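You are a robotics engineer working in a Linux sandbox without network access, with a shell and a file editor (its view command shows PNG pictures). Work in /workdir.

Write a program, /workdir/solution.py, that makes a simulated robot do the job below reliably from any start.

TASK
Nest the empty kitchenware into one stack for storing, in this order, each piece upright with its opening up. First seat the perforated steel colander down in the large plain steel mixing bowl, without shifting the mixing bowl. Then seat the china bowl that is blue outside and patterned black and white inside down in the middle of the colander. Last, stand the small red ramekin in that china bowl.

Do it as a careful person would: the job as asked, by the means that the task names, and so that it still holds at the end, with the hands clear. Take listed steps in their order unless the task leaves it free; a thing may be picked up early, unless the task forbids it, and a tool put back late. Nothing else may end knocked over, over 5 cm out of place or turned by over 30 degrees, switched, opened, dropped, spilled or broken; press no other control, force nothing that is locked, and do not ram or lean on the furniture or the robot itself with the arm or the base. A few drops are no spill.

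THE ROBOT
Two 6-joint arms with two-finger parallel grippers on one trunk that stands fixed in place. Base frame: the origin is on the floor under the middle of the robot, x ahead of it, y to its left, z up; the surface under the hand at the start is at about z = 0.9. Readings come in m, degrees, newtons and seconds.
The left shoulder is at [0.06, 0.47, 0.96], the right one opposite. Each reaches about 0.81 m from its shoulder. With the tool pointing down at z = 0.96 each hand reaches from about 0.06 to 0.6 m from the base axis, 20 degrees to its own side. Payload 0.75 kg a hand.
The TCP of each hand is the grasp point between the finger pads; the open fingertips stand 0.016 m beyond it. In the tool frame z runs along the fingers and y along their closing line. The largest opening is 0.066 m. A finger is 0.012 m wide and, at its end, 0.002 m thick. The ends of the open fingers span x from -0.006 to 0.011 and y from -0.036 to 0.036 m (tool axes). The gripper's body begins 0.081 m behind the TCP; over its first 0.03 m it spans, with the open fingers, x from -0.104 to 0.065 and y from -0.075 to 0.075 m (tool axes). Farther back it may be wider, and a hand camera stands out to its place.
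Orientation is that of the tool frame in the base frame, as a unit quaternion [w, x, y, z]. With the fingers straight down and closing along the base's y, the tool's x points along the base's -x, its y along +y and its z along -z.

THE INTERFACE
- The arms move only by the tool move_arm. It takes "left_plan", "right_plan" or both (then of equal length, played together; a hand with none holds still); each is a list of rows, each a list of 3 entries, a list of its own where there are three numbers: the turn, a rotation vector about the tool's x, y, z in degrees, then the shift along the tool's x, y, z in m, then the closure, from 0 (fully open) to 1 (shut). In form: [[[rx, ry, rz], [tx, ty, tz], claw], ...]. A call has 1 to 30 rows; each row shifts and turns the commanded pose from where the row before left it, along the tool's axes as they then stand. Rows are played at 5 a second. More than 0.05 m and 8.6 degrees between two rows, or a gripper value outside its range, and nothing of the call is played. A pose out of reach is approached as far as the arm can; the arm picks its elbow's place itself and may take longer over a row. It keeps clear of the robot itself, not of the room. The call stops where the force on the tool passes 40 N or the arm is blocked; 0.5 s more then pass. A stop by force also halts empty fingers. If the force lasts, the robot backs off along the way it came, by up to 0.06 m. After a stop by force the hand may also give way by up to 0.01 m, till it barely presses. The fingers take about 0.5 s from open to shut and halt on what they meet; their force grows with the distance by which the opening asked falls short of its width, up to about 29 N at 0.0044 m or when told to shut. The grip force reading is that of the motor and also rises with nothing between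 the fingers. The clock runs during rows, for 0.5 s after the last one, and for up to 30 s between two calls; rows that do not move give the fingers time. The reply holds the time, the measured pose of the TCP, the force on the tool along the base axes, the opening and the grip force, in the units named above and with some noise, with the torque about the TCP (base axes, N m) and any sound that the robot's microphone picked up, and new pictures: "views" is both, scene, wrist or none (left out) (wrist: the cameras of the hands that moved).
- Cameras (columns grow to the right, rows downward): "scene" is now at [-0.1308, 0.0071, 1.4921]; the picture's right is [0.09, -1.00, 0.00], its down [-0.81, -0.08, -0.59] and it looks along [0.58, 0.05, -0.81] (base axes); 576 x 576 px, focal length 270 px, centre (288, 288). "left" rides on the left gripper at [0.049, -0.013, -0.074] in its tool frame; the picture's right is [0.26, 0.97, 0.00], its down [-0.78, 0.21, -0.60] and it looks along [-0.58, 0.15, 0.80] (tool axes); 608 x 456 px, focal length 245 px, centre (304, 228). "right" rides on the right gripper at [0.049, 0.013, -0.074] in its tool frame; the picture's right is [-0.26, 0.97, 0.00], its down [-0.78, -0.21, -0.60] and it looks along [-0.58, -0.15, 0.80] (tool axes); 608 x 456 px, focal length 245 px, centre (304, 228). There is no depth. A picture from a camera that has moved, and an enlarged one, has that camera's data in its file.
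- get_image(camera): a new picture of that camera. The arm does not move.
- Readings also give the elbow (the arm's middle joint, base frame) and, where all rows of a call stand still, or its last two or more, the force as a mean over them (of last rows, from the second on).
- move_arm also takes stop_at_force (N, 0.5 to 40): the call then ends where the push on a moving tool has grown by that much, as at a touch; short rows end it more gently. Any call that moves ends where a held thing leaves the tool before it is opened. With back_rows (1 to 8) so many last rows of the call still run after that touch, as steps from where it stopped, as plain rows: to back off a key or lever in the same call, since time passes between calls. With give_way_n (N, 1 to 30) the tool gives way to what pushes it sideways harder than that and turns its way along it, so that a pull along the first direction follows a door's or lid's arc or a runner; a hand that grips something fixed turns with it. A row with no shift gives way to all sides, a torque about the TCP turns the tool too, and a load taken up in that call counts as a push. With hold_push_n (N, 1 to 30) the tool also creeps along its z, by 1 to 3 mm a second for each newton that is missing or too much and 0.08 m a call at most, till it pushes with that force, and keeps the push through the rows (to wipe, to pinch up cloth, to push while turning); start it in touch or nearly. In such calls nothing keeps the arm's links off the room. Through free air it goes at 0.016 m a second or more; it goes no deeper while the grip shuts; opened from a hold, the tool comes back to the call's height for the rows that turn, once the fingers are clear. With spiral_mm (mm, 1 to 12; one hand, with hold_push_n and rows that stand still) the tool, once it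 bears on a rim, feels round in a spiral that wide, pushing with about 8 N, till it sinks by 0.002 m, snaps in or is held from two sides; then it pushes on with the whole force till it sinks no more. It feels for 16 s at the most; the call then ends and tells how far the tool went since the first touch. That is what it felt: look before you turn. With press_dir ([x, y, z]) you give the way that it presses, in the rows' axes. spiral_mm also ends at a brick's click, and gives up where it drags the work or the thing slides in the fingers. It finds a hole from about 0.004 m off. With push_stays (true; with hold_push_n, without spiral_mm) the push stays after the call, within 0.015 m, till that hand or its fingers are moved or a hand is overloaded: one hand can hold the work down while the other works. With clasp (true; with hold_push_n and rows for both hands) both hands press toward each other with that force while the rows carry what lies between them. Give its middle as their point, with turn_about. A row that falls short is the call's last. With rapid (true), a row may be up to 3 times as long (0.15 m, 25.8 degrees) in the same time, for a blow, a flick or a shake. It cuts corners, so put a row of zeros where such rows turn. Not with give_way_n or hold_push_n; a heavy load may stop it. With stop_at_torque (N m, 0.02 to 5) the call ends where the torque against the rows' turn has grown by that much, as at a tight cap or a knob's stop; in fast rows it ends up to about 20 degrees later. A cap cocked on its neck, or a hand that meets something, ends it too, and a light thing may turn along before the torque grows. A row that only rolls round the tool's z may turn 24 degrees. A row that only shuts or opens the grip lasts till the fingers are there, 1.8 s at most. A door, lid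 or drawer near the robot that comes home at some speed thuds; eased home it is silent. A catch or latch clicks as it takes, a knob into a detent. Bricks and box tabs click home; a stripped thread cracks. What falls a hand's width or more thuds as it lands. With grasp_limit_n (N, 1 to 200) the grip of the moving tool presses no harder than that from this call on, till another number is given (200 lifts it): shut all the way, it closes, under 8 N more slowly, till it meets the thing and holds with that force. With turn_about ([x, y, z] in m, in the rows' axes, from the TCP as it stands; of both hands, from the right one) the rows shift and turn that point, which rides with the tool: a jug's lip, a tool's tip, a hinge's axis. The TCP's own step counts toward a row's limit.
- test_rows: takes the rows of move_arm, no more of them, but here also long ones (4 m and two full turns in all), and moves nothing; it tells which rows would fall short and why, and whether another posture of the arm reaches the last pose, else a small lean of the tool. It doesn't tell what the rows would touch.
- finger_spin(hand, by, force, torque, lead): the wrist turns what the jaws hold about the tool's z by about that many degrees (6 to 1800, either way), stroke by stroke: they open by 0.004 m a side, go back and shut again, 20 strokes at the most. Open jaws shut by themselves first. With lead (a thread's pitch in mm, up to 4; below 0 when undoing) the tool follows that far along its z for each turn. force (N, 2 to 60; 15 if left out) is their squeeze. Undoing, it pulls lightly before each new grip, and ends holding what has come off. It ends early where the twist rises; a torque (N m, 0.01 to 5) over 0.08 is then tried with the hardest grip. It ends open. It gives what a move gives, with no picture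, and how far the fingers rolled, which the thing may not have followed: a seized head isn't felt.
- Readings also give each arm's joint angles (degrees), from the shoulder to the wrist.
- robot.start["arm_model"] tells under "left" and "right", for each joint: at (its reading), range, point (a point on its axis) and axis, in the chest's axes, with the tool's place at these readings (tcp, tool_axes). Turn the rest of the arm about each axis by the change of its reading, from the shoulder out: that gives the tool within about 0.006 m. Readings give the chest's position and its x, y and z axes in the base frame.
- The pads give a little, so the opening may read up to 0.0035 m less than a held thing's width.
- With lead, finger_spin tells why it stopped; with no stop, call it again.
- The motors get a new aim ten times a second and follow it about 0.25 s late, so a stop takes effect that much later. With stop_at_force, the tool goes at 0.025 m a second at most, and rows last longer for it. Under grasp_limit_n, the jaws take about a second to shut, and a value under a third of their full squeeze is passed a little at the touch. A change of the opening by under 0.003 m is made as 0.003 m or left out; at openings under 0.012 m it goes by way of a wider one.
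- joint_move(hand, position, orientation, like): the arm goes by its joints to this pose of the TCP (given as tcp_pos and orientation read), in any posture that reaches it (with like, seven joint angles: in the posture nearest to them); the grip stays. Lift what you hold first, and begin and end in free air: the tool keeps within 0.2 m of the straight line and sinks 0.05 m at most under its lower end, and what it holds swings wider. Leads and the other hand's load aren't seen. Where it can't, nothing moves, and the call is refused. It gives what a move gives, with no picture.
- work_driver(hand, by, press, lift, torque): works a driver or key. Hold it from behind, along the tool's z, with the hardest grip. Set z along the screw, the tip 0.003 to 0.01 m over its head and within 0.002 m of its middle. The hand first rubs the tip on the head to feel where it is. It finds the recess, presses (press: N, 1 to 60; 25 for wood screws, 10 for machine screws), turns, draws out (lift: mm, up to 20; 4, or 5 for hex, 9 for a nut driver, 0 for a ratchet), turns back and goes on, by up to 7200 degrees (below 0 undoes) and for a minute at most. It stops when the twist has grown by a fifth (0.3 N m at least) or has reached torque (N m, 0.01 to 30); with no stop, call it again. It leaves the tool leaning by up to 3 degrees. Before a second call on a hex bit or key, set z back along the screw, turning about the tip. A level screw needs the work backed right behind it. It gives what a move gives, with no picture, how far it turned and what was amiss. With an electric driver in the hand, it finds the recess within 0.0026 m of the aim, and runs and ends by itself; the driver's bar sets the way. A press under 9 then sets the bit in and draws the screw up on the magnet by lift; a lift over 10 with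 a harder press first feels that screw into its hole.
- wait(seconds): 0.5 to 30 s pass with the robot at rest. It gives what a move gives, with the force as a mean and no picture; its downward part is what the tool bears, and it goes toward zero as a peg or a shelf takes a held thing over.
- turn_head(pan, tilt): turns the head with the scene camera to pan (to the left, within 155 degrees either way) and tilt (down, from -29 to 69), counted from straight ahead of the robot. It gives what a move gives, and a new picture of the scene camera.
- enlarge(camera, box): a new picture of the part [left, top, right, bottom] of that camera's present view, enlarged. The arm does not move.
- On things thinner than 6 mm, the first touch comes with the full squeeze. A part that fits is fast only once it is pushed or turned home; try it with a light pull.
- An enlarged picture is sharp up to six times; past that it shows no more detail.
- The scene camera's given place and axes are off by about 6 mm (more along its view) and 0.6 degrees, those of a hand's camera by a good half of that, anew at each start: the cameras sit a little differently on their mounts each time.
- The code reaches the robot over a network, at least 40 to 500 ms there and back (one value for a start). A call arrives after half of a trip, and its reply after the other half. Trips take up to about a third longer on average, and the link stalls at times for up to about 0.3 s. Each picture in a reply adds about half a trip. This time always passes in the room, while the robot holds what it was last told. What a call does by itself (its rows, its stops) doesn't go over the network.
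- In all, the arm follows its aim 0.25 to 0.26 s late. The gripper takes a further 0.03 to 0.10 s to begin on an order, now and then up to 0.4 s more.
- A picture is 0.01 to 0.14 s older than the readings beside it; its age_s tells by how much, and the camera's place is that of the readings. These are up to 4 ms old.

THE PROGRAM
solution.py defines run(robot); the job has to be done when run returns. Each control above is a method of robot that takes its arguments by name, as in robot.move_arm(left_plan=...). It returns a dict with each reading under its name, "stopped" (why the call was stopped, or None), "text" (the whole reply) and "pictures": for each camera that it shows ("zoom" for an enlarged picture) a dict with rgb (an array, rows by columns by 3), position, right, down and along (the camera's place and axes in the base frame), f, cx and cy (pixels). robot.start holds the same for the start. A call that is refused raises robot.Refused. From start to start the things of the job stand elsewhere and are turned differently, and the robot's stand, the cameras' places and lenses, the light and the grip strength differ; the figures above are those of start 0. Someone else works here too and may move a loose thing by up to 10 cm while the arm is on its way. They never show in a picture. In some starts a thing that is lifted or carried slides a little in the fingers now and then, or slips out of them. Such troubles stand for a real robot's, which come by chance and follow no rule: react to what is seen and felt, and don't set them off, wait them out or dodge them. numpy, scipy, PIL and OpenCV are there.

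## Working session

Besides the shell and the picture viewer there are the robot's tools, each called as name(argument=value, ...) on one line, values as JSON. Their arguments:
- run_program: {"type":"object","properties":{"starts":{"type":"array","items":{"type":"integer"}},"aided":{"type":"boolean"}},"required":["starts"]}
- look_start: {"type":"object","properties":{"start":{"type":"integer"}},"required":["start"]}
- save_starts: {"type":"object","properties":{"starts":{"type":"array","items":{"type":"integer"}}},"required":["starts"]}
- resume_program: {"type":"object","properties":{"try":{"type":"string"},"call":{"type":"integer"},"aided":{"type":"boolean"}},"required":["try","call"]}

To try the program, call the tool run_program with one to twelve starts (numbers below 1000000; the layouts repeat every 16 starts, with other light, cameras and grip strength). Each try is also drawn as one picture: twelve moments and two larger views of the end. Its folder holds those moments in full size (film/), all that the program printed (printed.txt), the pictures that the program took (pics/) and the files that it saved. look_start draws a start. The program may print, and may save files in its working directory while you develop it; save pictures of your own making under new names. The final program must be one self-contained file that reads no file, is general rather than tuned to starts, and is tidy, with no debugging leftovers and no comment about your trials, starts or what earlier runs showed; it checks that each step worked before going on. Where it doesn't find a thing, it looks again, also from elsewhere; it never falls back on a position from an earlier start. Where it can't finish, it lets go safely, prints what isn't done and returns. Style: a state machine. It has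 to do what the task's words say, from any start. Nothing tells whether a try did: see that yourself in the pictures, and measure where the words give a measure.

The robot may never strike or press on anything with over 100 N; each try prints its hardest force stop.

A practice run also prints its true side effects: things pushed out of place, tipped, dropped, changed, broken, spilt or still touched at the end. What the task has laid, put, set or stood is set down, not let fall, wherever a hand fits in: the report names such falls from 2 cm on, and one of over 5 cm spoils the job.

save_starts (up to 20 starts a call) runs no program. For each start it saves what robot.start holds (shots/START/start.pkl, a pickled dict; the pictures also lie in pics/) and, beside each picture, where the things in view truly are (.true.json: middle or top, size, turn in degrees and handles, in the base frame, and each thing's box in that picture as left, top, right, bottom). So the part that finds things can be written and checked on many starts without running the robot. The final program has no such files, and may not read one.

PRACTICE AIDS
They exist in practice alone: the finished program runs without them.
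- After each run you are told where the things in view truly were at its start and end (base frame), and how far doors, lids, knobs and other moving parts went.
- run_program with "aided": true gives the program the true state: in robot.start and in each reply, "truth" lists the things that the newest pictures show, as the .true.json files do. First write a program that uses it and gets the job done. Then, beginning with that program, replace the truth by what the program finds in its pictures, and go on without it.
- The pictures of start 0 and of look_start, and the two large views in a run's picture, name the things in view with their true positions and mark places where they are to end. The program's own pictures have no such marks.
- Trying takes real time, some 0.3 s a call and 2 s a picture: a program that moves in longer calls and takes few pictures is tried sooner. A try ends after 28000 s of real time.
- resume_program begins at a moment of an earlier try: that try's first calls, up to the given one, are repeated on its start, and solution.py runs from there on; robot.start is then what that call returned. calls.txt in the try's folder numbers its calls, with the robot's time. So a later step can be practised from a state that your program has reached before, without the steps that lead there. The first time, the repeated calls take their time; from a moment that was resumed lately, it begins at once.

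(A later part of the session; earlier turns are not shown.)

```bash
cd /workdir; cat dev/p2_vision.py
```

```text
# ---------------------------------------------------------------- pictures

def sample(image, pixels):
    """Values of an image at any array of pixel places; zero outside it."""
    flat = np.clip(np.nan_to_num(pixels), -9, 9999).astype(np.float32).reshape(-1, 2)
    count = len(flat)
    flat = np.pad(flat, ((0, -count % 512), (0, 0))).reshape(-1, 512, 2)
    values = cv2.remap(image, flat, None, cv2.INTER_LINEAR).reshape((-1,) + image.shape[2:])
    return values[:count].reshape(pixels.shape[:-1] + image.shape[2:])


class View:
    """A picture with its camera, its thinned edges and the part of it that nothing known hides."""

    def __init__(self, picture):
        self.rgb = np.asarray(picture['rgb'], np.float32)
        self.eye = np.array(picture['position'], float)
        self.axes = np.array([picture[key] for key in ('right', 'down', 'along')], float)
        self.focal = float(picture['f'])
        self.middle = np.array([picture['cx'], picture['cy']], float) - 0.5
        self.free = np.ones(self.rgb.shape[:2], np.float32)
        self.fields = {}

    def move(self, motion):
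        self.eye, self.axes = placed(motion, self.eye), self.axes @ motion.R.T

    def depth(self, points):
        return np.maximum((points - self.eye) @ self.axes[2], 1e-3)

    def pixel(self, points):
        return (points - self.eye) @ self.axes[:2].T * (self.focal / self.depth(points))[..., None] + self.middle

    def at_height(self, point, z):
        """Where the line of sight through a point meets a height."""
        return self.eye + (point - self.eye) * (z - self.eye[2]) / (point[2] - self.eye[2])

    def cover(self, points, margin):
        """The part of the picture behind the convex body with these corners, and margin (m) round it."""
        covered = np.zeros_like(self.free)
        points = points[self.depth(points) > 0.004]
        if len(points) > 2:
            hull = cv2.convexHull(np.clip(self.pixel(points), -9999, 9999).astype(np.int32))
            cv2.fillConvexPoly(covered, hull, 1)
            cv2.polylines(covered, [hull], True, 1, 1 + int(2 * margin * self.focal / self.depth(points).max()))
        return covered

    def hide(self, covered):
        self.free, self.fields = self.free * (1 - covered), {}

    def past(self, ware, rim):
        """This view without what a piece hides."""
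        view = copy(self)
        view.hide(self.cover(placed(rim_frame(rim, self.eye - rim.centre), ware_points(ware)), 0.002))
        return view

    def into(self, ware, rim):
        """This view without the near wall of a piece, for a look at what is in it."""
        frame, points = rim_frame(rim, self.eye - rim.centre), ware_points(ware)
        opening = rim.centre + (ware.radius - 0.005) * spokes(rim.axis, round_angles(72))
        view = copy(self)
        view.hide(self.cover(placed(frame, points[points[:, 0] > 0]), 0.002) * (1 - self.cover(opening, 0)))
        return view

    def edges(self, blur):
        """Thin edges, as their strength times the cosine and sine of twice their normal's angle."""
        if not self.fields:
            image = cv2.GaussianBlur(np.log(self.rgb + 14), (0, 0), 1.0)
            gx = cv2.Sobel(image, cv2.CV_32F, 1, 0, scale=1 / 8)
            gy = cv2.Sobel(image, cv2.CV_32F, 0, 1, scale=1 / 8)
            field = cv2.GaussianBlur(np.dstack([dot(gx, gx) - dot(gy, gy), 2 * dot(gx, gy)]), (0, 0), 0.8)
            power = np.linalg.norm(field, axis=-1)
            angle = np.arctan2(field[..., 1], field[..., 0]) / 2
            step = np.dstack([np.cos(angle), np.sin(angle)])
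            grid = np.dstack(np.meshgrid(np.arange(power.shape[1]), np.arange(power.shape[0])))
            crest = (power >= sample(power, grid + step)) & (power > sample(power, grid - step))
            floor = max(0.045 ** 2, 6 * np.median(power))
            self.fields[0] = (field * (crest * self.free / (power + floor))[..., None]).astype(np.float32)
        if blur not in self.fields:
            self.fields[blur] = cv2.GaussianBlur(self.fields[0], (0, 0), blur) * float(blur * np.sqrt(2 * np.pi))
        return self.fields[blur]

    def share_of(self, colour, points):
        """For each row of points, the share of those in free view that have this colour."""
        pixels = self.pixel(points)
        red, green, blue = np.moveaxis(sample(self.rgb, pixels) + 3, -1, 0)
        if colour == 'blue':
            hit = (blue > 1.5 * red) & (blue > 1.15 * green)
        elif colour == 'red':
            hit = (red > 2.3 * green) & (red > 2.0 * blue)
        else:
            hit = (blue > 0.6 * red) & (blue < 1.3 * red) & (green > 25)
        seen = sample(self.free, pixels) > 0.5
        return (hit & seen).sum(-1) / np.maximum(seen.sum(-1), 0.3 * seen.shape[-1])


class Outline:
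    """Rows of points with the direction of an edge through each, as a view would show them."""

    def __init__(self, view, points, tangents):
        self.view, self.points = view, points
        self.normals = unit(np.cross(tangents, points - view.eye))
        across = self.normals @ view.axes[:2].T
        self.metres = np.linalg.norm(across, axis=-1) * view.depth(points) / view.focal
        self.across = unit(across)
        self.pixels = view.pixel(points)
        self.seen = sample(view.free, self.pixels) > 0.5

    @classmethod
    def of_rims(cls, view, ware, centres, axes, count):
        """The rim edges of a piece, one row for each pose."""
        radial = np.tile(spokes(axes, round_angles(count)), (1, len(ware.rings), 1))
        radius, depth, outward, upward, share = np.repeat(np.array(ware.rings), count, 0).T[..., None]
        axes = axes[:, None]
        points = centres[:, None] + radius * radial - depth * axes
        outline = cls(view, points, np.cross(axes, radial))
        outline.seen &= dot(outward * radial + upward * axes, unit(view.eye - points)) > share[:, 0]
        return outline

    def response(self, blur, offsets):
        """How much edge of the right direction lies so many pixels beside each point."""
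        field = sample(self.view.edges(blur), self.pixels[:, :, None] + offsets[:, None] * self.across[:, :, None])
        x, y = self.across[..., :1], self.across[..., 1:]
        return np.clip(field[..., 0] * (x * x - y * y) + field[..., 1] * 2 * x * y, 0, None) * self.seen[..., None]

    def hits(self, blur):
        """For each row, how many of its points lie on edges."""
        return np.minimum(self.response(blur, np.zeros(1))[..., 0] / 0.8, 1).sum(1)


def support(outlines, blur, least=0.3):
    """For each row of the outlines, the share of it in view that lies on edges; least is the share due in view."""
    seen = np.concatenate([outline.seen for outline in outlines], 1)
    return sum(outline.hits(blur) for outline in outlines) / np.maximum(seen.sum(1), least * seen.shape[1])


def fit_rim(views, ware, guess, shift, tilt, least=0.3, pivot=None):
    """The pose that lays a piece's rim best on the edges of these views, or None if it doesn't show.

    shift (m; one figure, or one for each axis) and tilt (degrees, about the pivot) tell how far off the guess may be.
    """
    pivot = guess.centre if pivot is None else pivot
    spread = np.r_[np.broadcast_to(shift, 3), np.radians([tilt, tilt])]
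    first, second = plane_axes(guess.axis)
    state = np.random.default_rng(0).normal(size=(150, 5)) * spread
    state[0] = 0
    offsets = np.arange(-3.0, 4.0)

    def poses():
        lean = state[:, 3:4] * first + state[:, 4:] * second
        return guess.centre + state[:, :3] + np.outer(lean @ (pivot - guess.centre), guess.axis), unit(guess.axis + lean)

    for blur, rounds, count, keep in ((6, 3, 48, 0.7), (3, 4, 48, 0.4), (1.6, 5, 96, 0.3), (1.0, 5, 180, 0)):
        for _ in range(rounds):
            centres, axes = poses()
            stiffness, force = np.diag(spread ** -2), -(state / spread ** 2)[..., None]
            for view in views:
                outline = Outline.of_rims(view, ware, centres, axes, count)
                pull = outline.response(blur, offsets * blur) ** 2 * np.exp(-offsets ** 2 / 6)
                total = pull.sum(-1) + 1e-9
                miss = pull @ offsets / total * blur * outline.metres
                weight = np.minimum(total, 1) / (blur * outline.metres + 1e-6) ** 2 * 24 / count
                lever = outline.points - (pivot + state[:, None, :3])
                rise = dot(outline.normals, axes[:, None])
                slopes = np.dstack([outline.normals, -rise * (lever @ first), -rise * (lever @ second)])
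                weighted = (slopes * weight[..., None]).transpose(0, 2, 1)
                stiffness, force = stiffness + weighted @ slopes, force + weighted @ miss[..., None]
            state = state + np.linalg.solve(stiffness, force)[..., 0]
        scores = support([Outline.of_rims(view, ware, *poses(), count) for view in views], max(blur * 0.7, 1.2), least)
        order = np.argsort(0.004 * np.sum((state / spread) ** 2, 1) - scores)[:max(1, int(keep * len(state)))]
        state = state[order]
    centres, axes = poses()
    return judged(ware, Rim(centres[0], axes[0]), scores[order[0]])


def judged(ware, rim, score):
    return rim if score > (0.5 if ware.colour else 0.33) else None


def colour_match(view, ware, centres, axis=UP):
    """How well places in a view show a piece's coloured wall (facing the camera) and its white inside."""
    toward = unit(np.cross(axis, np.cross(view.eye - centres, axis)))[:, None]
    angles = np.linspace(-1.1, 1.1, 9)[:, None]
    near = np.cos(angles) * toward + np.sin(angles) * np.cross(axis, toward)
    outside = [centres[:, None] + ware.radius_at(ware.height - depth) * near - depth * axis for depth in (0.012, 0.022)]
    inside = [centres[:, None] - part * ware.radius * near for part in (0.6, 0.8)]
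    return view.share_of(ware.colour, np.concatenate(outside, 1)) * view.share_of('white', np.concatenate(inside, 1))


def likely_places(view, ware, z, area, count):
    """The places in an area where a view is most like an upright piece with its rim at the height z."""
    step = 0.005
    xs, ys = (np.arange(low, high, step) for low, high in area)
    centres = np.stack(np.meshgrid(xs, ys, [z], indexing='ij'), -1).reshape(-1, 3)
    blur = float(np.clip(np.round(0.003 * view.focal / np.median(view.depth(centres)), 1), 1.2, 6))
    score = np.concatenate([support([Outline.of_rims(view, ware, part, UP[None], 40)], blur)
                            for part in np.array_split(centres, 1 + len(centres) // 4000)])
    if ware.colour:
        score = score * (0.3 + colour_match(view, ware, centres))
    places = []
    for _ in range(count):
        places.append(centres[score.argmax()])
        score[level_distance(centres, places[-1]) < 0.6 * ware.radius] = -1
    return places


def looks_like_steel(view, ware, rim):
    """Steel mirrors the room, so it is not much brighter inside than the picture as a whole."""
    inside = np.concatenate([rim.centre + part * ware.radius * spokes(rim.axis, round_angles(24)) for part in (0.3, 0.5, 0.7)])
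    return np.median(sample(view.rgb, view.pixel(inside))) < 2.4 * np.median(view.rgb)


def find_handles(view, ware, rim):
    """The bearing of a piece's pair of handles, and how well they show there."""
    angles = np.radians(np.arange(0.0, 180.0, 1.5))
    wires = placed(rim_frame(rim, heading(0)), np.array([handle_points(ware, angle) for angle in angles]))
    runs = np.gradient(wires.reshape(len(angles), 2, -1, 3), axis=2).reshape(wires.shape)
    score = support([Outline(view, wires, unit(runs))], 3.0)
    return angles[score.argmax()], score.max() - np.median(score)
```

```bash
cd /workdir; cat dev/p3_arm.py dev/p4_plan.py
```

```text
# ---------------------------------------------------------------- the arms

EMPTY_GAP = 0.0007              # shut fingers that read less hold nothing
EASE = 0.015                    # reach kept in hand where it can be: a straight arm reads its friction as a large force


def box(xs, ys, zs):
    return np.array(list(product(xs, ys, zs)), float)


def fingers(gap):
    """Corners of the two wedge-shaped fingers in the tool frame."""
    corners = np.concatenate([box((-0.004, 0.009), (0, 0.002), (TIP,)),
                              box((-0.028, 0.028), (0.005, 0.026), (-0.052,)),
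                              box((-0.02, 0.02), (0.007, 0.026), (-0.08,))]) + [0, gap / 2, 0]
    return corners, corners * [1, -1, 1]


GRIPPER_BODY = (box((-0.021, 0.021), (-0.077, 0.077), (-0.079, -0.107)),        # rail
                box((0.02, 0.064), (-0.025, 0.025), (-0.074, -0.1)),            # hand camera
                box((-0.124, -0.04), (-0.025, 0.025), (-0.096, -0.145)),        # bracket opposite it
                box((-0.04, 0.04), (-0.035, 0.035), (-0.107, -0.22)))           # wrist


def hand_points(gap):
    """Points all over the gripper, in the tool frame."""
    points = [np.linspace(a, b, 25 if max(a[2], b[2]) > 0 else 7)
              for part in fingers(gap) + GRIPPER_BODY for a, b in combinations(part, 2)]
    points = np.unique(np.concatenate(points).round(4), axis=0)
    return points[np.unique((points / [0.006, 0.002, 0.003]).round(), axis=0, return_index=True)[1]]


def backed(pose, distance):
    """The pose drawn back along the fingers."""
    return Pose(pose.p - distance * pose.R[:, 2], pose.R)


class Setback(Exception):
    """A step did not work."""


class Arm:
    """One arm: what it reaches, what it last read, and moves through poses of the TCP."""

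    def __init__(self, robot, hand):
        self.robot, self.hand = robot, hand
        self.sign = 1 if hand == 'left' else -1
        model = robot.start['arm_model'][hand]
        shoulder, elbow, wrist = (np.array(model['point'][joint]) for joint in (1, 3, 5))
        self.shoulder = robot.start['chest position'] + shoulder @ np.array(robot.start['chest axes'])
        self.span = np.linalg.norm(elbow - shoulder) + np.linalg.norm(wrist - elbow) - 0.017
        self.hand_length = np.linalg.norm(model['tcp'] - wrist)
        self.rest = Pose(self.shoulder + [0.24, 0, 0.2], np.diag([-1.0, 1.0, -1.0]))
        self.read(robot.start)
        self.aim = self.pose            # the commanded pose
        self.opening = FULL_GAP         # the commanded gap

    def read(self, reply):
        w, x, y, z = reply[self.hand + '_orientation']
        self.pose = Pose(np.array(reply[self.hand + '_tcp_pos']), Rotation.from_quat([x, y, z, w]).as_matrix())
        self.elbow = np.array(reply[self.hand + '_elbow'])
        self.gap = reply[self.hand + '_finger_gap']

    @property
    def holding(self):
        return self.opening == 0 and self.gap > EMPTY_GAP

    def wrist(self, pose):
        return pose.p - self.hand_length * pose.R[:, 2]

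    def overreach(self, pose):
        """By how much a pose is too far away; below zero if it is within reach."""
        return np.linalg.norm(self.wrist(pose) - self.shoulder) - self.span

    def crowds_shoulder(self, pose):
        rail = placed(pose, GRIPPER_BODY[0])
        return level_distance(rail, self.shoulder).min() < 0.11 and rail[:, 2].min() < self.shoulder[2] + 0.15

    def leant(self, pose, pivot, ease=EASE):
        """The pose, turned about a point so that the wrist comes toward the shoulder, until it is within reach."""
        step = turn(np.radians(1.0) * heading(bearing(self.shoulder - pivot) + np.pi / 2))
        for _ in range(50):
            if self.overreach(pose) <= -ease:
                break
            pose = Pose(pivot + step @ (pose.p - pivot), step @ pose.R)
        return pose

    def lookout(self, target):
        """A pose on this arm's side from which the hand camera looks down on a place."""
        inward = heading(bearing(self.shoulder - target))
        distance = np.clip(level_distance(self.shoulder, target) - 0.2, 0.1, 0.36)
        for height in np.arange(1.36, 1.2, -0.01):
            pitch = min(np.arctan2(height - target[2], distance) + np.radians(22), np.radians(100))
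            along, sideways = -np.cos(pitch) * inward - np.sin(pitch) * UP, np.cross(inward, UP)
            axes = np.column_stack([np.cross(sideways, along), sideways, along])
            pose = Pose(target + distance * inward + (height - target[2]) * UP + axes @ [-0.05, 0, 0.075], axes)
            if self.overreach(pose) < -EASE:
                break
        return pose

    def parts(self):
        """The gripper and the forearm as convex bodies."""
        forearm = np.concatenate([joint + box(*[(-0.035, 0.035)] * 3) for joint in (self.wrist(self.pose), self.elbow)])
        return [placed(self.pose, part) for part in fingers(self.gap) + GRIPPER_BODY] + [forearm]

    def row(self, goal):
        step = chained(inverse(self.aim), goal)
        self.aim = goal
        return [np.degrees(turn_vector(step.R)).tolist(), step.p.tolist(), 1 - self.opening / FULL_GAP]

    def play(self, poses):
        """Command these poses, one a row."""
        for first in range(0, len(poses), 30):
            before = self.aim
            try:
                reply = self.robot.move_arm(**{self.hand + '_plan': [self.row(p) for p in poses[first:first + 30]]})
            except self.robot.Refused as refusal:
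                self.aim = before
                raise Setback(f'a move was refused: {refusal}')
            self.read(reply)
            if reply['stopped']:
                slipped = self.opening == 0 and not self.holding
                if not slipped and self.overreach(self.pose) > -2 * EASE:
                    self.span -= EASE / 2
                self.aim = self.pose
                raise Setback(f'a move was stopped: {reply["stopped"]}')

    def travel(self, goals, step=0.03):
        """Go through poses at up to step m a row, easing in and out."""
        path = [self.aim] + goals
        turns = [turn_vector(a.R.T @ b.R) for a, b in zip(path, path[1:])]
        marks = np.cumsum([0] + [max(np.linalg.norm(b.p - a.p) / step,
                                     np.degrees(np.linalg.norm(spin)) / min(7.0, 300 * step), 1e-6)
                                 for a, b, spin in zip(path, path[1:], turns)])
        speeds = np.ones(int(np.ceil(marks[-1])) + 1)
        speeds[[0, -1]] = 0.5
        poses = []
        for mark in np.cumsum(speeds) / speeds.sum() * marks[-1]:
            leg = min(np.searchsorted(marks, mark), len(goals)) - 1
            part = (mark - marks[leg]) / (marks[leg + 1] - marks[leg])
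            a, b = path[leg], path[leg + 1]
            poses.append(Pose(a.p + part * (b.p - a.p), a.R @ turn(part * turns[leg])))
        self.play(poses + poses[-1:])

    def steer(self, goals, step):
        """Travel with the command as far beyond each goal as the soft arm now trails it."""
        lead, twist = np.clip(self.aim.p - self.pose.p, -0.035, 0.035), self.aim.R @ self.pose.R.T
        self.travel([Pose(goal.p + lead, twist @ goal.R) for goal in goals], step)

    def set_gap(self, opening):
        self.opening = opening
        self.play([self.aim] * 5)

    def park(self):
        if np.linalg.norm(self.aim.p - self.rest.p) > 0.01:
            self.travel([self.rest], 0.04)


# ---------------------------------------------------------------- planning

APPROACH_GAPS = (0.046, 0.03, 0.018)        # the widest that there is room for
HOVER = 0.045                   # fingertips over the rim for the look before a pinch
CLEARANCE = 0.04                # of what is carried, over the stack

# astride and grip are the tool's poses in the rim frame before and after the fingers shut, body the piece's points there.
Pinch = namedtuple('Pinch', 'arm outward astride grip cost gap body', defaults=(None, None))
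Seating = namedtuple('Seating', 'frame side rise cost')


def headroom(points, things, margin):
    """How far points could sink before one comes within margin (sideways) of these pieces or the counter."""
    room = points[:, 2].min() - COUNTER_Z
    for ware, rim in things:
        offsets = points - rim.centre
        height = offsets @ rim.axis
        distance = np.sqrt(np.maximum(dot(offsets, offsets) - height ** 2, 0))
        over = distance < ware.extent + margin
        if over.any():
            room = min(room, np.min(height[over] + ware.height - ware.floor_at(distance[over] + margin)))
    return room


def top_of(things):
    return max(rim_points(*thing)[:, 2].max() for thing in things)


def seat_in(taker, ware):
    """The rim of a piece that is seated in another."""
    return Rim(foot_of(*taker) + taker.ware.floor_at(ware.wall[0][0]) * taker.rim.axis + ware.height * UP, UP)


def nominal_grip(arm, ware, skew, lean=0.0):
    """The tool in the rim frame when it pinches the wall, leaning by skew along it and by lean more than it does."""
    half = ware.pinch_depth / 2
    on_wall = np.array([ware.radius_at(ware.height - half) - ware.thickness / 2, 0, -half])
    upright = np.column_stack([[0, arm.sign, 0], [arm.sign, 0, 0], -UP])
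    axes = turn([0, np.radians(ware.pinch_lean + lean), 0]) @ turn([np.radians(arm.sign * skew), 0, 0]) @ upright
    return Pose(on_wall + (half - TIP) * axes[:, 2], axes)


def plan_seating(arm, ware, body, grip, read_grip, stack, side=None):
    """The lowest, most central and level pose for a held piece at which the fingers can open inside the stack.

    grip is the true pose of the tool in the rim frame, read_grip the one by the arm's readings;
    side is the bearing of the pinch, if that is settled.
    """
    foot = foot_of(ware, seat_in(stack[-1], ware))
    home = bearing(arm.shoulder - foot)
    hand = placed(grip, hand_points(ware.release_gap))
    if side is None:
        choices = product(home + np.radians(np.arange(-70, 71, 10)), range(-24, 13, 3), (0.0,))
    else:
        choices = product((side,), range(-24, 13), (-0.004, -0.002, 0.0, 0.002))
    seatings = []
    for side, tip, off in choices:
        axes = turn(side * UP) @ turn([0, -np.radians(tip), 0])
        frame = Pose(foot + off * heading(side) + ware.height * axes[:, 2], axes)
        touch = -headroom(placed(frame, body), stack, 0.0)
        rise = max(touch, 0.005 - headroom(placed(frame, hand), stack, 0.003))
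        frame = Pose(frame.p + rise * UP, axes)
        over = arm.overreach(chained(frame, read_grip))
        cost = (rise + (rise - touch) + abs(off) + 0.0002 * abs(tip) + 0.001 * abs(wrapped(side - home))
                + 0.05 * max(0, over + 0.03) + 5 * max(0, over))
        seatings.append(Seating(frame, side, rise, cost))
    return min(seatings, key=lambda seating: seating.cost)


def plan_pinch(arm, ware, rim, handles, stack):
    """The most natural pinch on a piece that this arm reaches, clear of its handles and of the stack.

    The fingers lean along the rim as much as the arm needs to reach into the stack afterwards.
    """
    body = ware_points(ware)
    grips = {skew: nominal_grip(arm, ware, skew) for skew in (0, 9, 18, 27)}
    costs = {skew: 0.00005 * skew + plan_seating(arm, ware, body, grip, grip, stack).cost for skew, grip in grips.items()}
    home = bearing(arm.shoulder - rim.centre)
    options = []
    for skew, lean in product(grips, range(0, 40, 3)):
        astride = nominal_grip(arm, ware, skew, lean)
        for off in range(-75, 76, 5):
            side = home + np.radians(off)
            if handles is not None and abs(wrapped(2 * (side - handles))) / 2 < np.radians(36):
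                continue
            pose = chained(rim_frame(rim, heading(side)), astride)
            way_in = [pose, backed(pose, 0.035), backed(pose, ware.pinch_depth + HOVER)]
            over = max(map(arm.overreach, way_in))
            if over < 0 and not arm.crowds_shoulder(pose):
                cost = costs[skew] + 0.00002 * abs(off) + 0.5 * ware.radius * np.radians(lean) + 0.3 * max(0, over + EASE)
                options.append((Pinch(arm, heading(side), astride, grips[skew], cost), way_in))
    options.sort(key=lambda option: option[0].cost)
    for gap in APPROACH_GAPS:
        points = hand_points(gap)
        for pinch, way_in in options:
            if pinch.cost > options[0][0].cost + 0.02:
                break
            if all(headroom(placed(step, points), stack, gap / 8) > 0.005 for step in way_in):
                if ware.handle:
                    body = np.concatenate([body, handle_points(ware, handles - bearing(pinch.outward))])
                return pinch._replace(cost=pinch.cost + 0.5 * (APPROACH_GAPS[0] - gap), gap=gap, body=body)
    return None


def carrying(arm, ware, grip, frame, ease=EASE):
    """The tool's pose for a held piece in this rim frame, tipped as much more as the arm needs to reach it."""
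    return arm.leant(chained(frame, grip), frame.p - ware.height / 2 * frame.R[:, 2], ease)


def passing_over(arm, ware, grip, place, side, top, ease=EASE):
    """The tool's pose that holds a piece over a place, with the piece and the hand clear of the height top."""
    points = np.concatenate([placed(inverse(grip), ware_points(ware)), hand_points(0)])
    frame = Pose(np.r_[place[:2], top + CLEARANCE + ware.height], turn(side * UP))
    for _ in range(3):
        pose = carrying(arm, ware, grip, frame, ease)
        frame = Pose(frame.p + (top + CLEARANCE - placed(pose, points)[:, 2].min()) * UP, frame.R)
    return pose


def rise_over(arm, ware, grip, stack):
    """Poses that lift a held piece higher than the stack; where the reach is short, toward the shoulder."""
    start = chained(arm.pose, inverse(grip))
    middle, side = start.p - ware.height / 2 * start.R[:, 2], bearing(start.R[:, 0])
    bottom, top = foot_of(ware, rim_of(start))[2], top_of(stack)
    inward = heading(bearing(arm.shoulder - middle))
    poses = []
    for z in np.linspace(min(bottom, top), top, 4):
        level = passing_over(arm, ware, grip, middle, side, z, ease=-np.inf)
        place = middle + inward * np.clip(1.2 * (arm.overreach(level) + EASE), 0, 0.7 * max(0, z + CLEARANCE - bottom))
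        if any(level_distance(place, rim.centre) < other.extent + ware.extent + CLEARANCE for other, rim in stack):
            place = middle
        poses.append(passing_over(arm, ware, grip, place, side, z))
    return poses


def swing_over(arm, ware, grip, place, side, top):
    """Poses that carry a held piece to a place, on an arc round the shoulder."""
    start = chained(arm.pose, inverse(grip))
    a, b = start.p - ware.height / 2 * start.R[:, 2] - arm.shoulder, place - arm.shoulder
    first_side = bearing(start.R[:, 0])
    poses = []
    for part in np.linspace(0, 1, 9)[1:]:
        angle = bearing(a) + part * wrapped(bearing(b) - bearing(a))
        distance = np.hypot(*a[:2]) + part * (np.hypot(*b[:2]) - np.hypot(*a[:2]))
        poses.append(passing_over(arm, ware, grip, arm.shoulder + distance * heading(angle),
                                  first_side + part * wrapped(side - first_side), top))
    return poses
```

```bash
cd /workdir; cat dev/p5_job.py
```

```text
# ---------------------------------------------------------------- the cameras

HEAD_POSES = ((0, 48), (-25, 48), (25, 48))
SCOUTED = ((0.55, 0.3), (0.62, 0.0), (0.35, 0.0))     # places that a hand camera looks at, on its own side

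Sighting = namedtuple('Sighting', 'rim handles')


def steel_sighting(view, ware, rim):
    """A sighting of this steel piece, or None if the rim is another's: only the colander has handles."""
    handles, strength = find_handles(view, COLANDER, rim)
    if (strength > 0.38) != bool(ware.handle) or not looks_like_steel(view, ware, rim):
        return None
    return Sighting(rim, handles if ware.handle else None)


class Camera:
    """A camera, with a correction of its given place and axes."""
    doubt = 1.0                 # how far off it is without that, against the scene camera

    def __init__(self, robot, name, arms):
        self.robot, self.name, self.arms = robot, name, arms
        self.correction = UNMOVED
        self.whole = None

    def view(self, picture):
        """A view in which the arms are left out."""
        view = View(picture)
        for arm in self.arms:
            if arm.hand == self.name:
                for part in arm.parts()[:2]:
                    view.hide(view.cover(part, 0.0015))
        view.move(self.correction)
        for arm in self.arms:
            if arm.hand != self.name:
                for part in arm.parts():
                    if view.depth(part).min() > 0.05:
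                        view.hide(view.cover(part, 0.005))
        return view

    def zoom(self, points, margin):
        """An enlarged view of these points and margin (m) round them."""
        size = np.array(self.whole.free.shape[::-1])
        pixels = self.whole.pixel(points)
        low, high = pixels.min(0), pixels.max(0)
        half = (high - low).max() / 2 + margin * self.whole.focal / self.whole.depth(points).mean()
        half = np.clip(half, size.max() / 12, size.min() / 2)
        middle = np.clip((low + high) / 2, half, size - half)
        corners = [int(round(value)) for value in np.r_[middle - half, middle + half]]
        return self.view(self.robot.enlarge(camera=self.name, box=corners)['pictures']['zoom'])

    def align(self, seen, true):
        """Correct the camera so that a rim that it has seen comes to lie where it truly is."""
        righting = swing(seen.axis, true.axis)
        motion = Pose(true.centre - righting @ seen.centre, righting)
        self.correction = chained(motion, self.correction)
        self.whole.move(motion)

    def levelled(self, rim, z):
        """Where a rim is that is known to be level and at the height z, whatever the camera's own tilt."""
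        eye = self.whole.eye
        return Rim(self.whole.at_height(eye + swing(rim.axis, UP) @ (rim.centre - eye), z), UP)

    def examine(self, ware, place, known):
        """What a close look, past the known pieces, shows of this piece standing upright about a place, or None."""
        guess = Rim(place, UP)
        view = self.zoom(rim_points(ware, guess), 0.035)
        for other in known:
            if level_distance(other.rim.centre, view.eye) < level_distance(place, view.eye):
                view = view.past(*other)
        rim = fit_rim([view], ware, guess, 0.016, 2.0 * self.doubt)
        if not rim or degrees_between(rim.axis, UP) > 7 * self.doubt:
            return None
        if abs((view.eye[2] - place[2]) / (view.eye[2] - rim.centre[2]) - 1) > 0.06 * self.doubt:
            return None
        if not ware.colour:
            return steel_sighting(view, ware, rim)
        return Sighting(rim, None) if colour_match(view, ware, rim.centre[None], rim.axis)[0] > 0.3 else None

    def search(self, ware, z, known):
        """Search the last whole view for a piece with its rim at the height z, apart from the known ones."""
        for place in likely_places(self.whole, ware, z, WORK_AREA, 4):
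            if all(level_distance(place, rim.centre) > other.radius for other, rim in known):
                sighting = self.examine(ware, place, known)
                if sighting:
                    return sighting
        return None


class Head(Camera):
    def face(self, pan, tilt):
        self.whole = self.view(self.robot.turn_head(pan=pan, tilt=tilt)['pictures'][self.name])


class HandCamera(Camera):
    """Its correction holds only until its arm moves."""
    doubt = 1.8

    def look(self):
        self.correction = UNMOVED
        self.whole = self.view(self.robot.get_image(camera=self.name)['pictures'][self.name])
        return self.whole


# ---------------------------------------------------------------- the job

MAX_SETBACKS = 7                # for one piece
ON_COUNTER = (0.008, 0.008, 0.002)      # how far off the place of a standing thing may be, along x, y and z
TOUCHDOWN = 0.005               # a piece this near its seat is let go


class Job:
    """The state machine. Each state is a method that returns the next state; a Setback leads to recover."""

    def __init__(self, robot):
        self.arms = [Arm(robot, hand) for hand in ('left', 'right')]
        self.head = Head(robot, 'scene', self.arms)
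        self.hand_cameras = {arm: HandCamera(robot, arm.hand, self.arms) for arm in self.arms}
        self.stack = []             # what is nested so far, from the mixing bowl up
        self.witnesses = []         # the cameras that are lined up on the stack
        self.setbacks = 0
        self.ware = MIXING_BOWL     # the piece whose turn it is
        self.rim = None             # where it was found
        self.arm = None             # the arm that moves it
        self.pinch = None           # the plan for taking it
        self.pickup = None          # the tool's pose when it took the piece
        self.grip = None            # the tool's true pose in the piece's rim frame
        self.read_grip = None       # the same for the tool's pose as it is read
        self.side = None            # the bearing of the pinch over the stack

    def run(self):
        state = self.survey
        while state and self.setbacks <= MAX_SETBACKS + 3:
            try:
                state = state()
            except Setback as problem:
                print(f'{self.ware.name}: {problem}')
                self.setbacks += 1
                state = self.recover if self.setbacks <= MAX_SETBACKS else self.give_up
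        left = [ware.name for ware in ORDER[max(1, len(self.stack)):]]
        print(f'Not done: nesting the {", the ".join(left)}.' if left else 'All pieces are nested.')

    @property
    def landmark(self):
        """The piece that has the top rim of the stack."""
        return self.stack[:2][-1]

    @property
    def seat(self):
        return seat_in(self.stack[-1], self.ware)

    # ------------------------------------------------------------ looking

    def look_round(self, ware, z, known):
        """Look from the head for an upright piece with its rim at the height z."""
        for pan, tilt in HEAD_POSES:
            self.head.face(pan, tilt)
            sighting = self.head.search(ware, z, known)
            if sighting:
                return sighting._replace(rim=Rim(self.head.whole.at_height(sighting.rim.centre, z), UP))
        return None

    def scout(self, ware, z, known):
        """Look for it with the cameras of the free hands; a Setback if they don't see it either."""
        for arm in [arm for arm in reversed(self.arms) if not arm.holding]:
            camera = self.hand_cameras[arm]
            for x, y in SCOUTED:
                arm.travel([arm.lookout(np.array([x, arm.sign * y, z]))], 0.04)
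                camera.look()
                sighting = camera.search(ware, z, known)
                if sighting:
                    break
            arm.park()
            if sighting:
                return sighting._replace(rim=camera.levelled(sighting.rim, z))
        raise Setback(f'the {ware.name} is not to be seen')

    def find(self, ware, z):
        return (self.look_round(ware, z, []) or self.scout(ware, z, [])).rim

    def look_into_stack(self):
        """The present piece, if it lies in the stack already."""
        self.head.face(*HEAD_POSES[0])
        self.witnesses = [self.head]
        views = self.stack_views(self.seat)
        rim = self.fit_in_stack(views, self.seat, 0.008, 4.0)
        if rim and np.linalg.norm(rim.centre - self.seat.centre) < 0.06 and rim.centre[2] > self.seat.centre[2] - 0.015:
            return Sighting(rim, None) if self.ware.colour else steel_sighting(views[0], self.ware, rim)
        return None

    def landmark_from_head(self):
        ware, rim = self.landmark
        self.head.face(*HEAD_POSES[0])
        return fit_rim([self.head.zoom(rim_points(ware, rim), 0.03)], ware, rim, ON_COUNTER, 1.0)

    def shift_stack(self, rim):
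        """Take note of where the landmark now is."""
        shift = (rim.centre - self.landmark.rim.centre) * [1, 1, 0]
        self.stack = [Standing(ware, Rim(old.centre + shift, old.axis)) for ware, old in self.stack]

    def stack_views(self, rim):
        """Close views of the stack and of the present piece about this pose."""
        points = np.concatenate([rim_points(*self.landmark), rim_points(self.ware, rim)])
        return [camera.zoom(points, 0.025) for camera in self.witnesses]

    def fit_in_stack(self, views, guess, shift, tilt):
        """The present piece, over or in the stack; searched for more widely if it isn't near the guess."""
        views = [view.into(*self.landmark) for view in views]
        return fit_rim(views, self.ware, guess, shift, tilt) or fit_rim(views, self.ware, guess, 0.025, 14.0)

    def fit_landmark(self, views, rim, guess, tilt):
        """The landmark, as it shows past the present piece."""
        views = [view.past(self.ware, rim) for view in views]
        return fit_rim(views, self.landmark.ware, guess, ON_COUNTER, tilt, least=0.15)

    def is_seated(self, rim):
        """Whether the present piece is upright and down in the middle; judged more mildly after repeated tries."""
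        tilt, miss = (9, 0.015) if self.setbacks < 3 else (15, 0.025)
        off = foot_of(self.ware, rim) - foot_of(self.ware, self.seat)
        return degrees_between(rim.axis, UP) < tilt and np.linalg.norm(off) < miss

    # ------------------------------------------------------------ holding

    def grip_on(self, rim):
        pose = self.arm.pose
        return chained(inverse(rim_frame(rim, pose.p - rim.centre)), pose)

    def held_frame(self, grip):
        return chained(self.arm.pose, inverse(grip))

    def check_hold(self):
        if not self.arm.holding:
            raise Setback('it is not in the fingers')

    def feel(self):
        """Measure with the hand camera how the piece sits in the fingers; it mostly pivots about the pinch."""
        self.check_hold()
        view, frame = self.hand_cameras[self.arm].look(), self.held_frame(self.pinch.grip)
        pivot = frame.p + self.ware.radius * frame.R[:, 0]
        for shift, tilt in ((0.003, 6.0), (0.008, 14.0)):
            rim = fit_rim([view], self.ware, rim_of(frame), shift, tilt, least=0.1, pivot=pivot)
            if rim:
                change = chained(inverse(self.grip), self.grip_on(rim))
                self.grip, self.read_grip = chained(self.grip, change), chained(self.read_grip, change)
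                return

    def seating(self, side=None):
        return plan_seating(self.arm, self.ware, self.pinch.body, self.grip, self.read_grip, self.stack, side)

    def raise_piece(self):
        self.arm.travel(rise_over(self.arm, self.ware, self.read_grip, self.stack), 0.014)

    def swing_to(self, place, side):
        self.arm.travel(swing_over(self.arm, self.ware, self.read_grip, place, side, top_of(self.stack)), 0.022)

    def take_back(self):
        """Bring the held piece up and back to over the place where it was taken."""
        self.raise_piece()
        home = chained(self.pickup, inverse(self.read_grip))
        self.swing_to(home.p, bearing(home.R[:, 0]))

    def let_go(self):
        """Open the fingers a little, draw them off the rim and take the hand away."""
        arm = self.arm
        if arm.opening == 0:
            arm.set_gap(self.ware.release_gap)
        start = arm.pose
        rise = top_of(self.stack) + 0.1 - start.p[2]
        if rise > 0:
            way = unit(UP - start.R[:, 2])
            poses = [Pose(start.p + distance * way, start.R) for distance in (0.02, 0.04, max(0.06, rise))]
            poses = [arm.leant(pose, pose.p + TIP * pose.R[:, 2], ease) for pose, ease in zip(poses, (0, 0, EASE))]
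            arm.steer(poses[:2], 0.008)
            arm.travel(poses[2:], 0.02)
        arm.park()

    def park(self):
        for arm in self.arms:
            arm.park()

    # ------------------------------------------------------------ states

    def survey(self):
        """Find the mixing bowl, and level the scene camera on it."""
        self.park()
        z = COUNTER_Z + MIXING_BOWL.height
        guess = self.find(MIXING_BOWL, z)
        seen = fit_rim([self.head.zoom(rim_points(MIXING_BOWL, guess), 0.03)], MIXING_BOWL, guess, 0.016, 2.0)
        if not seen:
            raise Setback('it does not show from the head')
        self.stack = [Standing(MIXING_BOWL, self.head.levelled(seen, z))]
        self.head.align(seen, self.landmark.rim)
        return self.next_piece

    def next_piece(self):
        self.park()
        if len(self.stack) == len(ORDER):
            return None
        if self.ware is not ORDER[len(self.stack)]:
            self.ware, self.setbacks = ORDER[len(self.stack)], 0
        return self.locate

    def locate(self):
        """Find the piece, and choose the hand and the pinch for it."""
        ware, z = self.ware, COUNTER_Z + self.ware.height
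        self.rim, handles = (self.look_round(ware, z, self.stack) or self.look_into_stack()
                             or self.scout(ware, z, self.stack))
        if self.is_seated(self.rim):
            return self.inspect
        pinches = [plan_pinch(arm, ware, self.rim, handles, self.stack) for arm in self.arms]
        if not any(pinches):
            raise Setback('no hand reaches it')
        self.pinch = min(filter(None, pinches), key=lambda pinch: pinch.cost)
        self.arm = self.pinch.arm
        return self.sight_stack

    def sight_stack(self):
        """Line up the scene camera and the camera of the free hand on the stack."""
        seen = self.landmark_from_head()
        if not seen:
            print('The stack is not where it was.')
            self.shift_stack(self.find(self.landmark.ware, self.landmark.rim.centre[2]))
            seen = self.landmark_from_head()
        if seen:
            self.shift_stack(seen)
        self.witnesses = [self.head]
        ware, rim = self.landmark
        free_arm, = (arm for arm in self.arms if arm is not self.arm)
        free_arm.travel([free_arm.lookout(rim.centre)], 0.04)
        camera = self.hand_cameras[free_arm]
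        seen = fit_rim([camera.look()], ware, rim, 0.025, 3.0)
        seen = seen and fit_rim([camera.zoom(rim_points(ware, seen), 0.03)], ware, seen, 0.008, 2.0)
        if seen:
            camera.align(seen, rim)
            self.witnesses.append(camera)
        return self.carry if self.arm.holding else self.approach

    def pinch_pose(self, rim):
        return chained(rim_frame(rim, self.pinch.outward), self.pinch.astride)

    def approach(self):
        arm = self.arm
        hover = backed(self.pinch_pose(self.rim), self.ware.pinch_depth + HOVER)
        above = hover.p + max(0.03, top_of(self.stack) + 0.1 - hover.p[2]) * UP
        arm.opening = self.pinch.gap
        arm.travel([arm.leant(Pose(above, hover.R), above), hover])
        return self.close_in

    def close_in(self):
        """Find the rim with the hand camera and put the fingers astride it."""
        arm, ware = self.arm, self.ware
        rim = fit_rim([self.hand_cameras[arm].look()], ware, self.rim, 0.014, 3.5)
        if not rim or np.linalg.norm(rim.centre - self.rim.centre) > 0.035:
            raise Setback('it is not where it was')
        goal = self.pinch_pose(rim)
        arm.steer([backed(goal, ware.pinch_depth + 0.015), backed(goal, 0.008)], 0.012)
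        arm.steer([goal], 0.006)
        if np.linalg.norm(arm.pose.p - goal.p) > 0.012:
            raise Setback('the fingers did not get round its rim')
        self.grip = self.pinch.grip
        self.read_grip = Pose(self.grip.p + (rim.centre - self.rim.centre) * UP, self.grip.R)
        return self.grasp

    def grasp(self):
        self.pickup = self.arm.pose
        self.arm.set_gap(0.0)
        self.check_hold()
        return self.lift

    def lift(self):
        self.raise_piece()
        self.feel()
        return self.carry

    def carry(self):
        self.side = self.seating().side
        self.swing_to(self.seat.centre, self.side)
        self.feel()
        return self.lower

    def lower(self):
        """Lower the piece in ever shorter steps, measuring it and the stack after each, until it is down."""
        arm, ware = self.arm, self.ware
        error = None                # the tool's true pose, in the frame of the one that is read
        landings = 0
        for _ in range(14):
            self.check_hold()
            guess = rim_of(self.held_frame(self.read_grip))
            views = self.stack_views(guess)
            rim = self.fit_in_stack(views, guess, 0.006 if error else 0.014, 3.0)
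            if not rim:
                raise Setback('it does not show over the stack')
            self.read_grip = self.grip_on(rim)
            error = error or chained(inverse(self.read_grip), self.grip)
            self.grip = chained(self.read_grip, error)
            seen = self.fit_landmark(views, rim, self.landmark.rim, 0.5)
            if not seen and foot_of(ware, rim)[2] > top_of(self.stack) and self.setbacks < 3:
                raise Setback('the stack does not show under it')
            nudged = seen and level_distance(seen.centre, self.landmark.rim.centre) > 0.002
            if nudged:
                self.shift_stack(seen)
            seating = self.seating(self.side)
            height = foot_of(ware, rim)[2] - foot_of(ware, rim_of(seating.frame))[2]
            if height < (0.009 if nudged else TOUCHDOWN) or landings == 3:
                break
            landings += height < 0.011
            left = 0.43 * height if height >= 0.011 else 0.002
            aim = Pose(seating.frame.p + left * UP, seating.frame.R)
            arm.steer([carrying(arm, ware, self.read_grip, aim, min(EASE, left / 4))], np.clip(height / 8, 0.004, 0.014))
        if height + seating.rise > 0.04:
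            raise Setback('it does not go down into the stack')
        return self.release

    def release(self):
        self.let_go()
        return self.inspect

    def inspect(self):
        """Check that the piece is seated, and see how the stack has settled under it."""
        views = self.stack_views(self.seat)
        rim = self.fit_in_stack(views, self.seat, 0.008, 4.0)
        if not rim:
            raise Setback('it does not show in the stack')
        before = self.landmark.rim
        under = Rim(np.r_[rim.centre[:2], before.centre[2]], before.axis)
        seen = self.fit_landmark(views, rim, before, 2.0) or self.fit_landmark(views, rim, under, 2.0)
        if seen:
            if level_distance(seen.centre, before.centre) > 0.015:
                print('The mixing bowl has shifted.')
            self.shift_stack(seen)
            if self.landmark.ware is COLANDER:
                self.stack[1] = Standing(COLANDER, seen)
        if not self.is_seated(rim):
            raise Setback('it sits crooked in the stack')
        self.stack.append(Standing(self.ware, rim))
        return self.next_piece

    def recover(self):
        if not self.stack:
            return self.survey
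        if self.arm and self.arm.holding:
            self.take_back()
            self.feel()
            return self.sight_stack
        if self.arm:
            self.let_go()
        return self.next_piece

    def give_up(self):
        """Set down what is held where it was taken, and take the hands away."""
        if self.arm and self.arm.holding:
            self.take_back()
            with suppress(Setback):
                self.arm.steer([Pose(self.pickup.p + 0.02 * UP, self.pickup.R)], 0.014)
                self.arm.steer([self.pickup], 0.004)
        if self.arm:
            self.let_go()
        self.park()
        return None


def run(robot):
    Job(robot).run()
```

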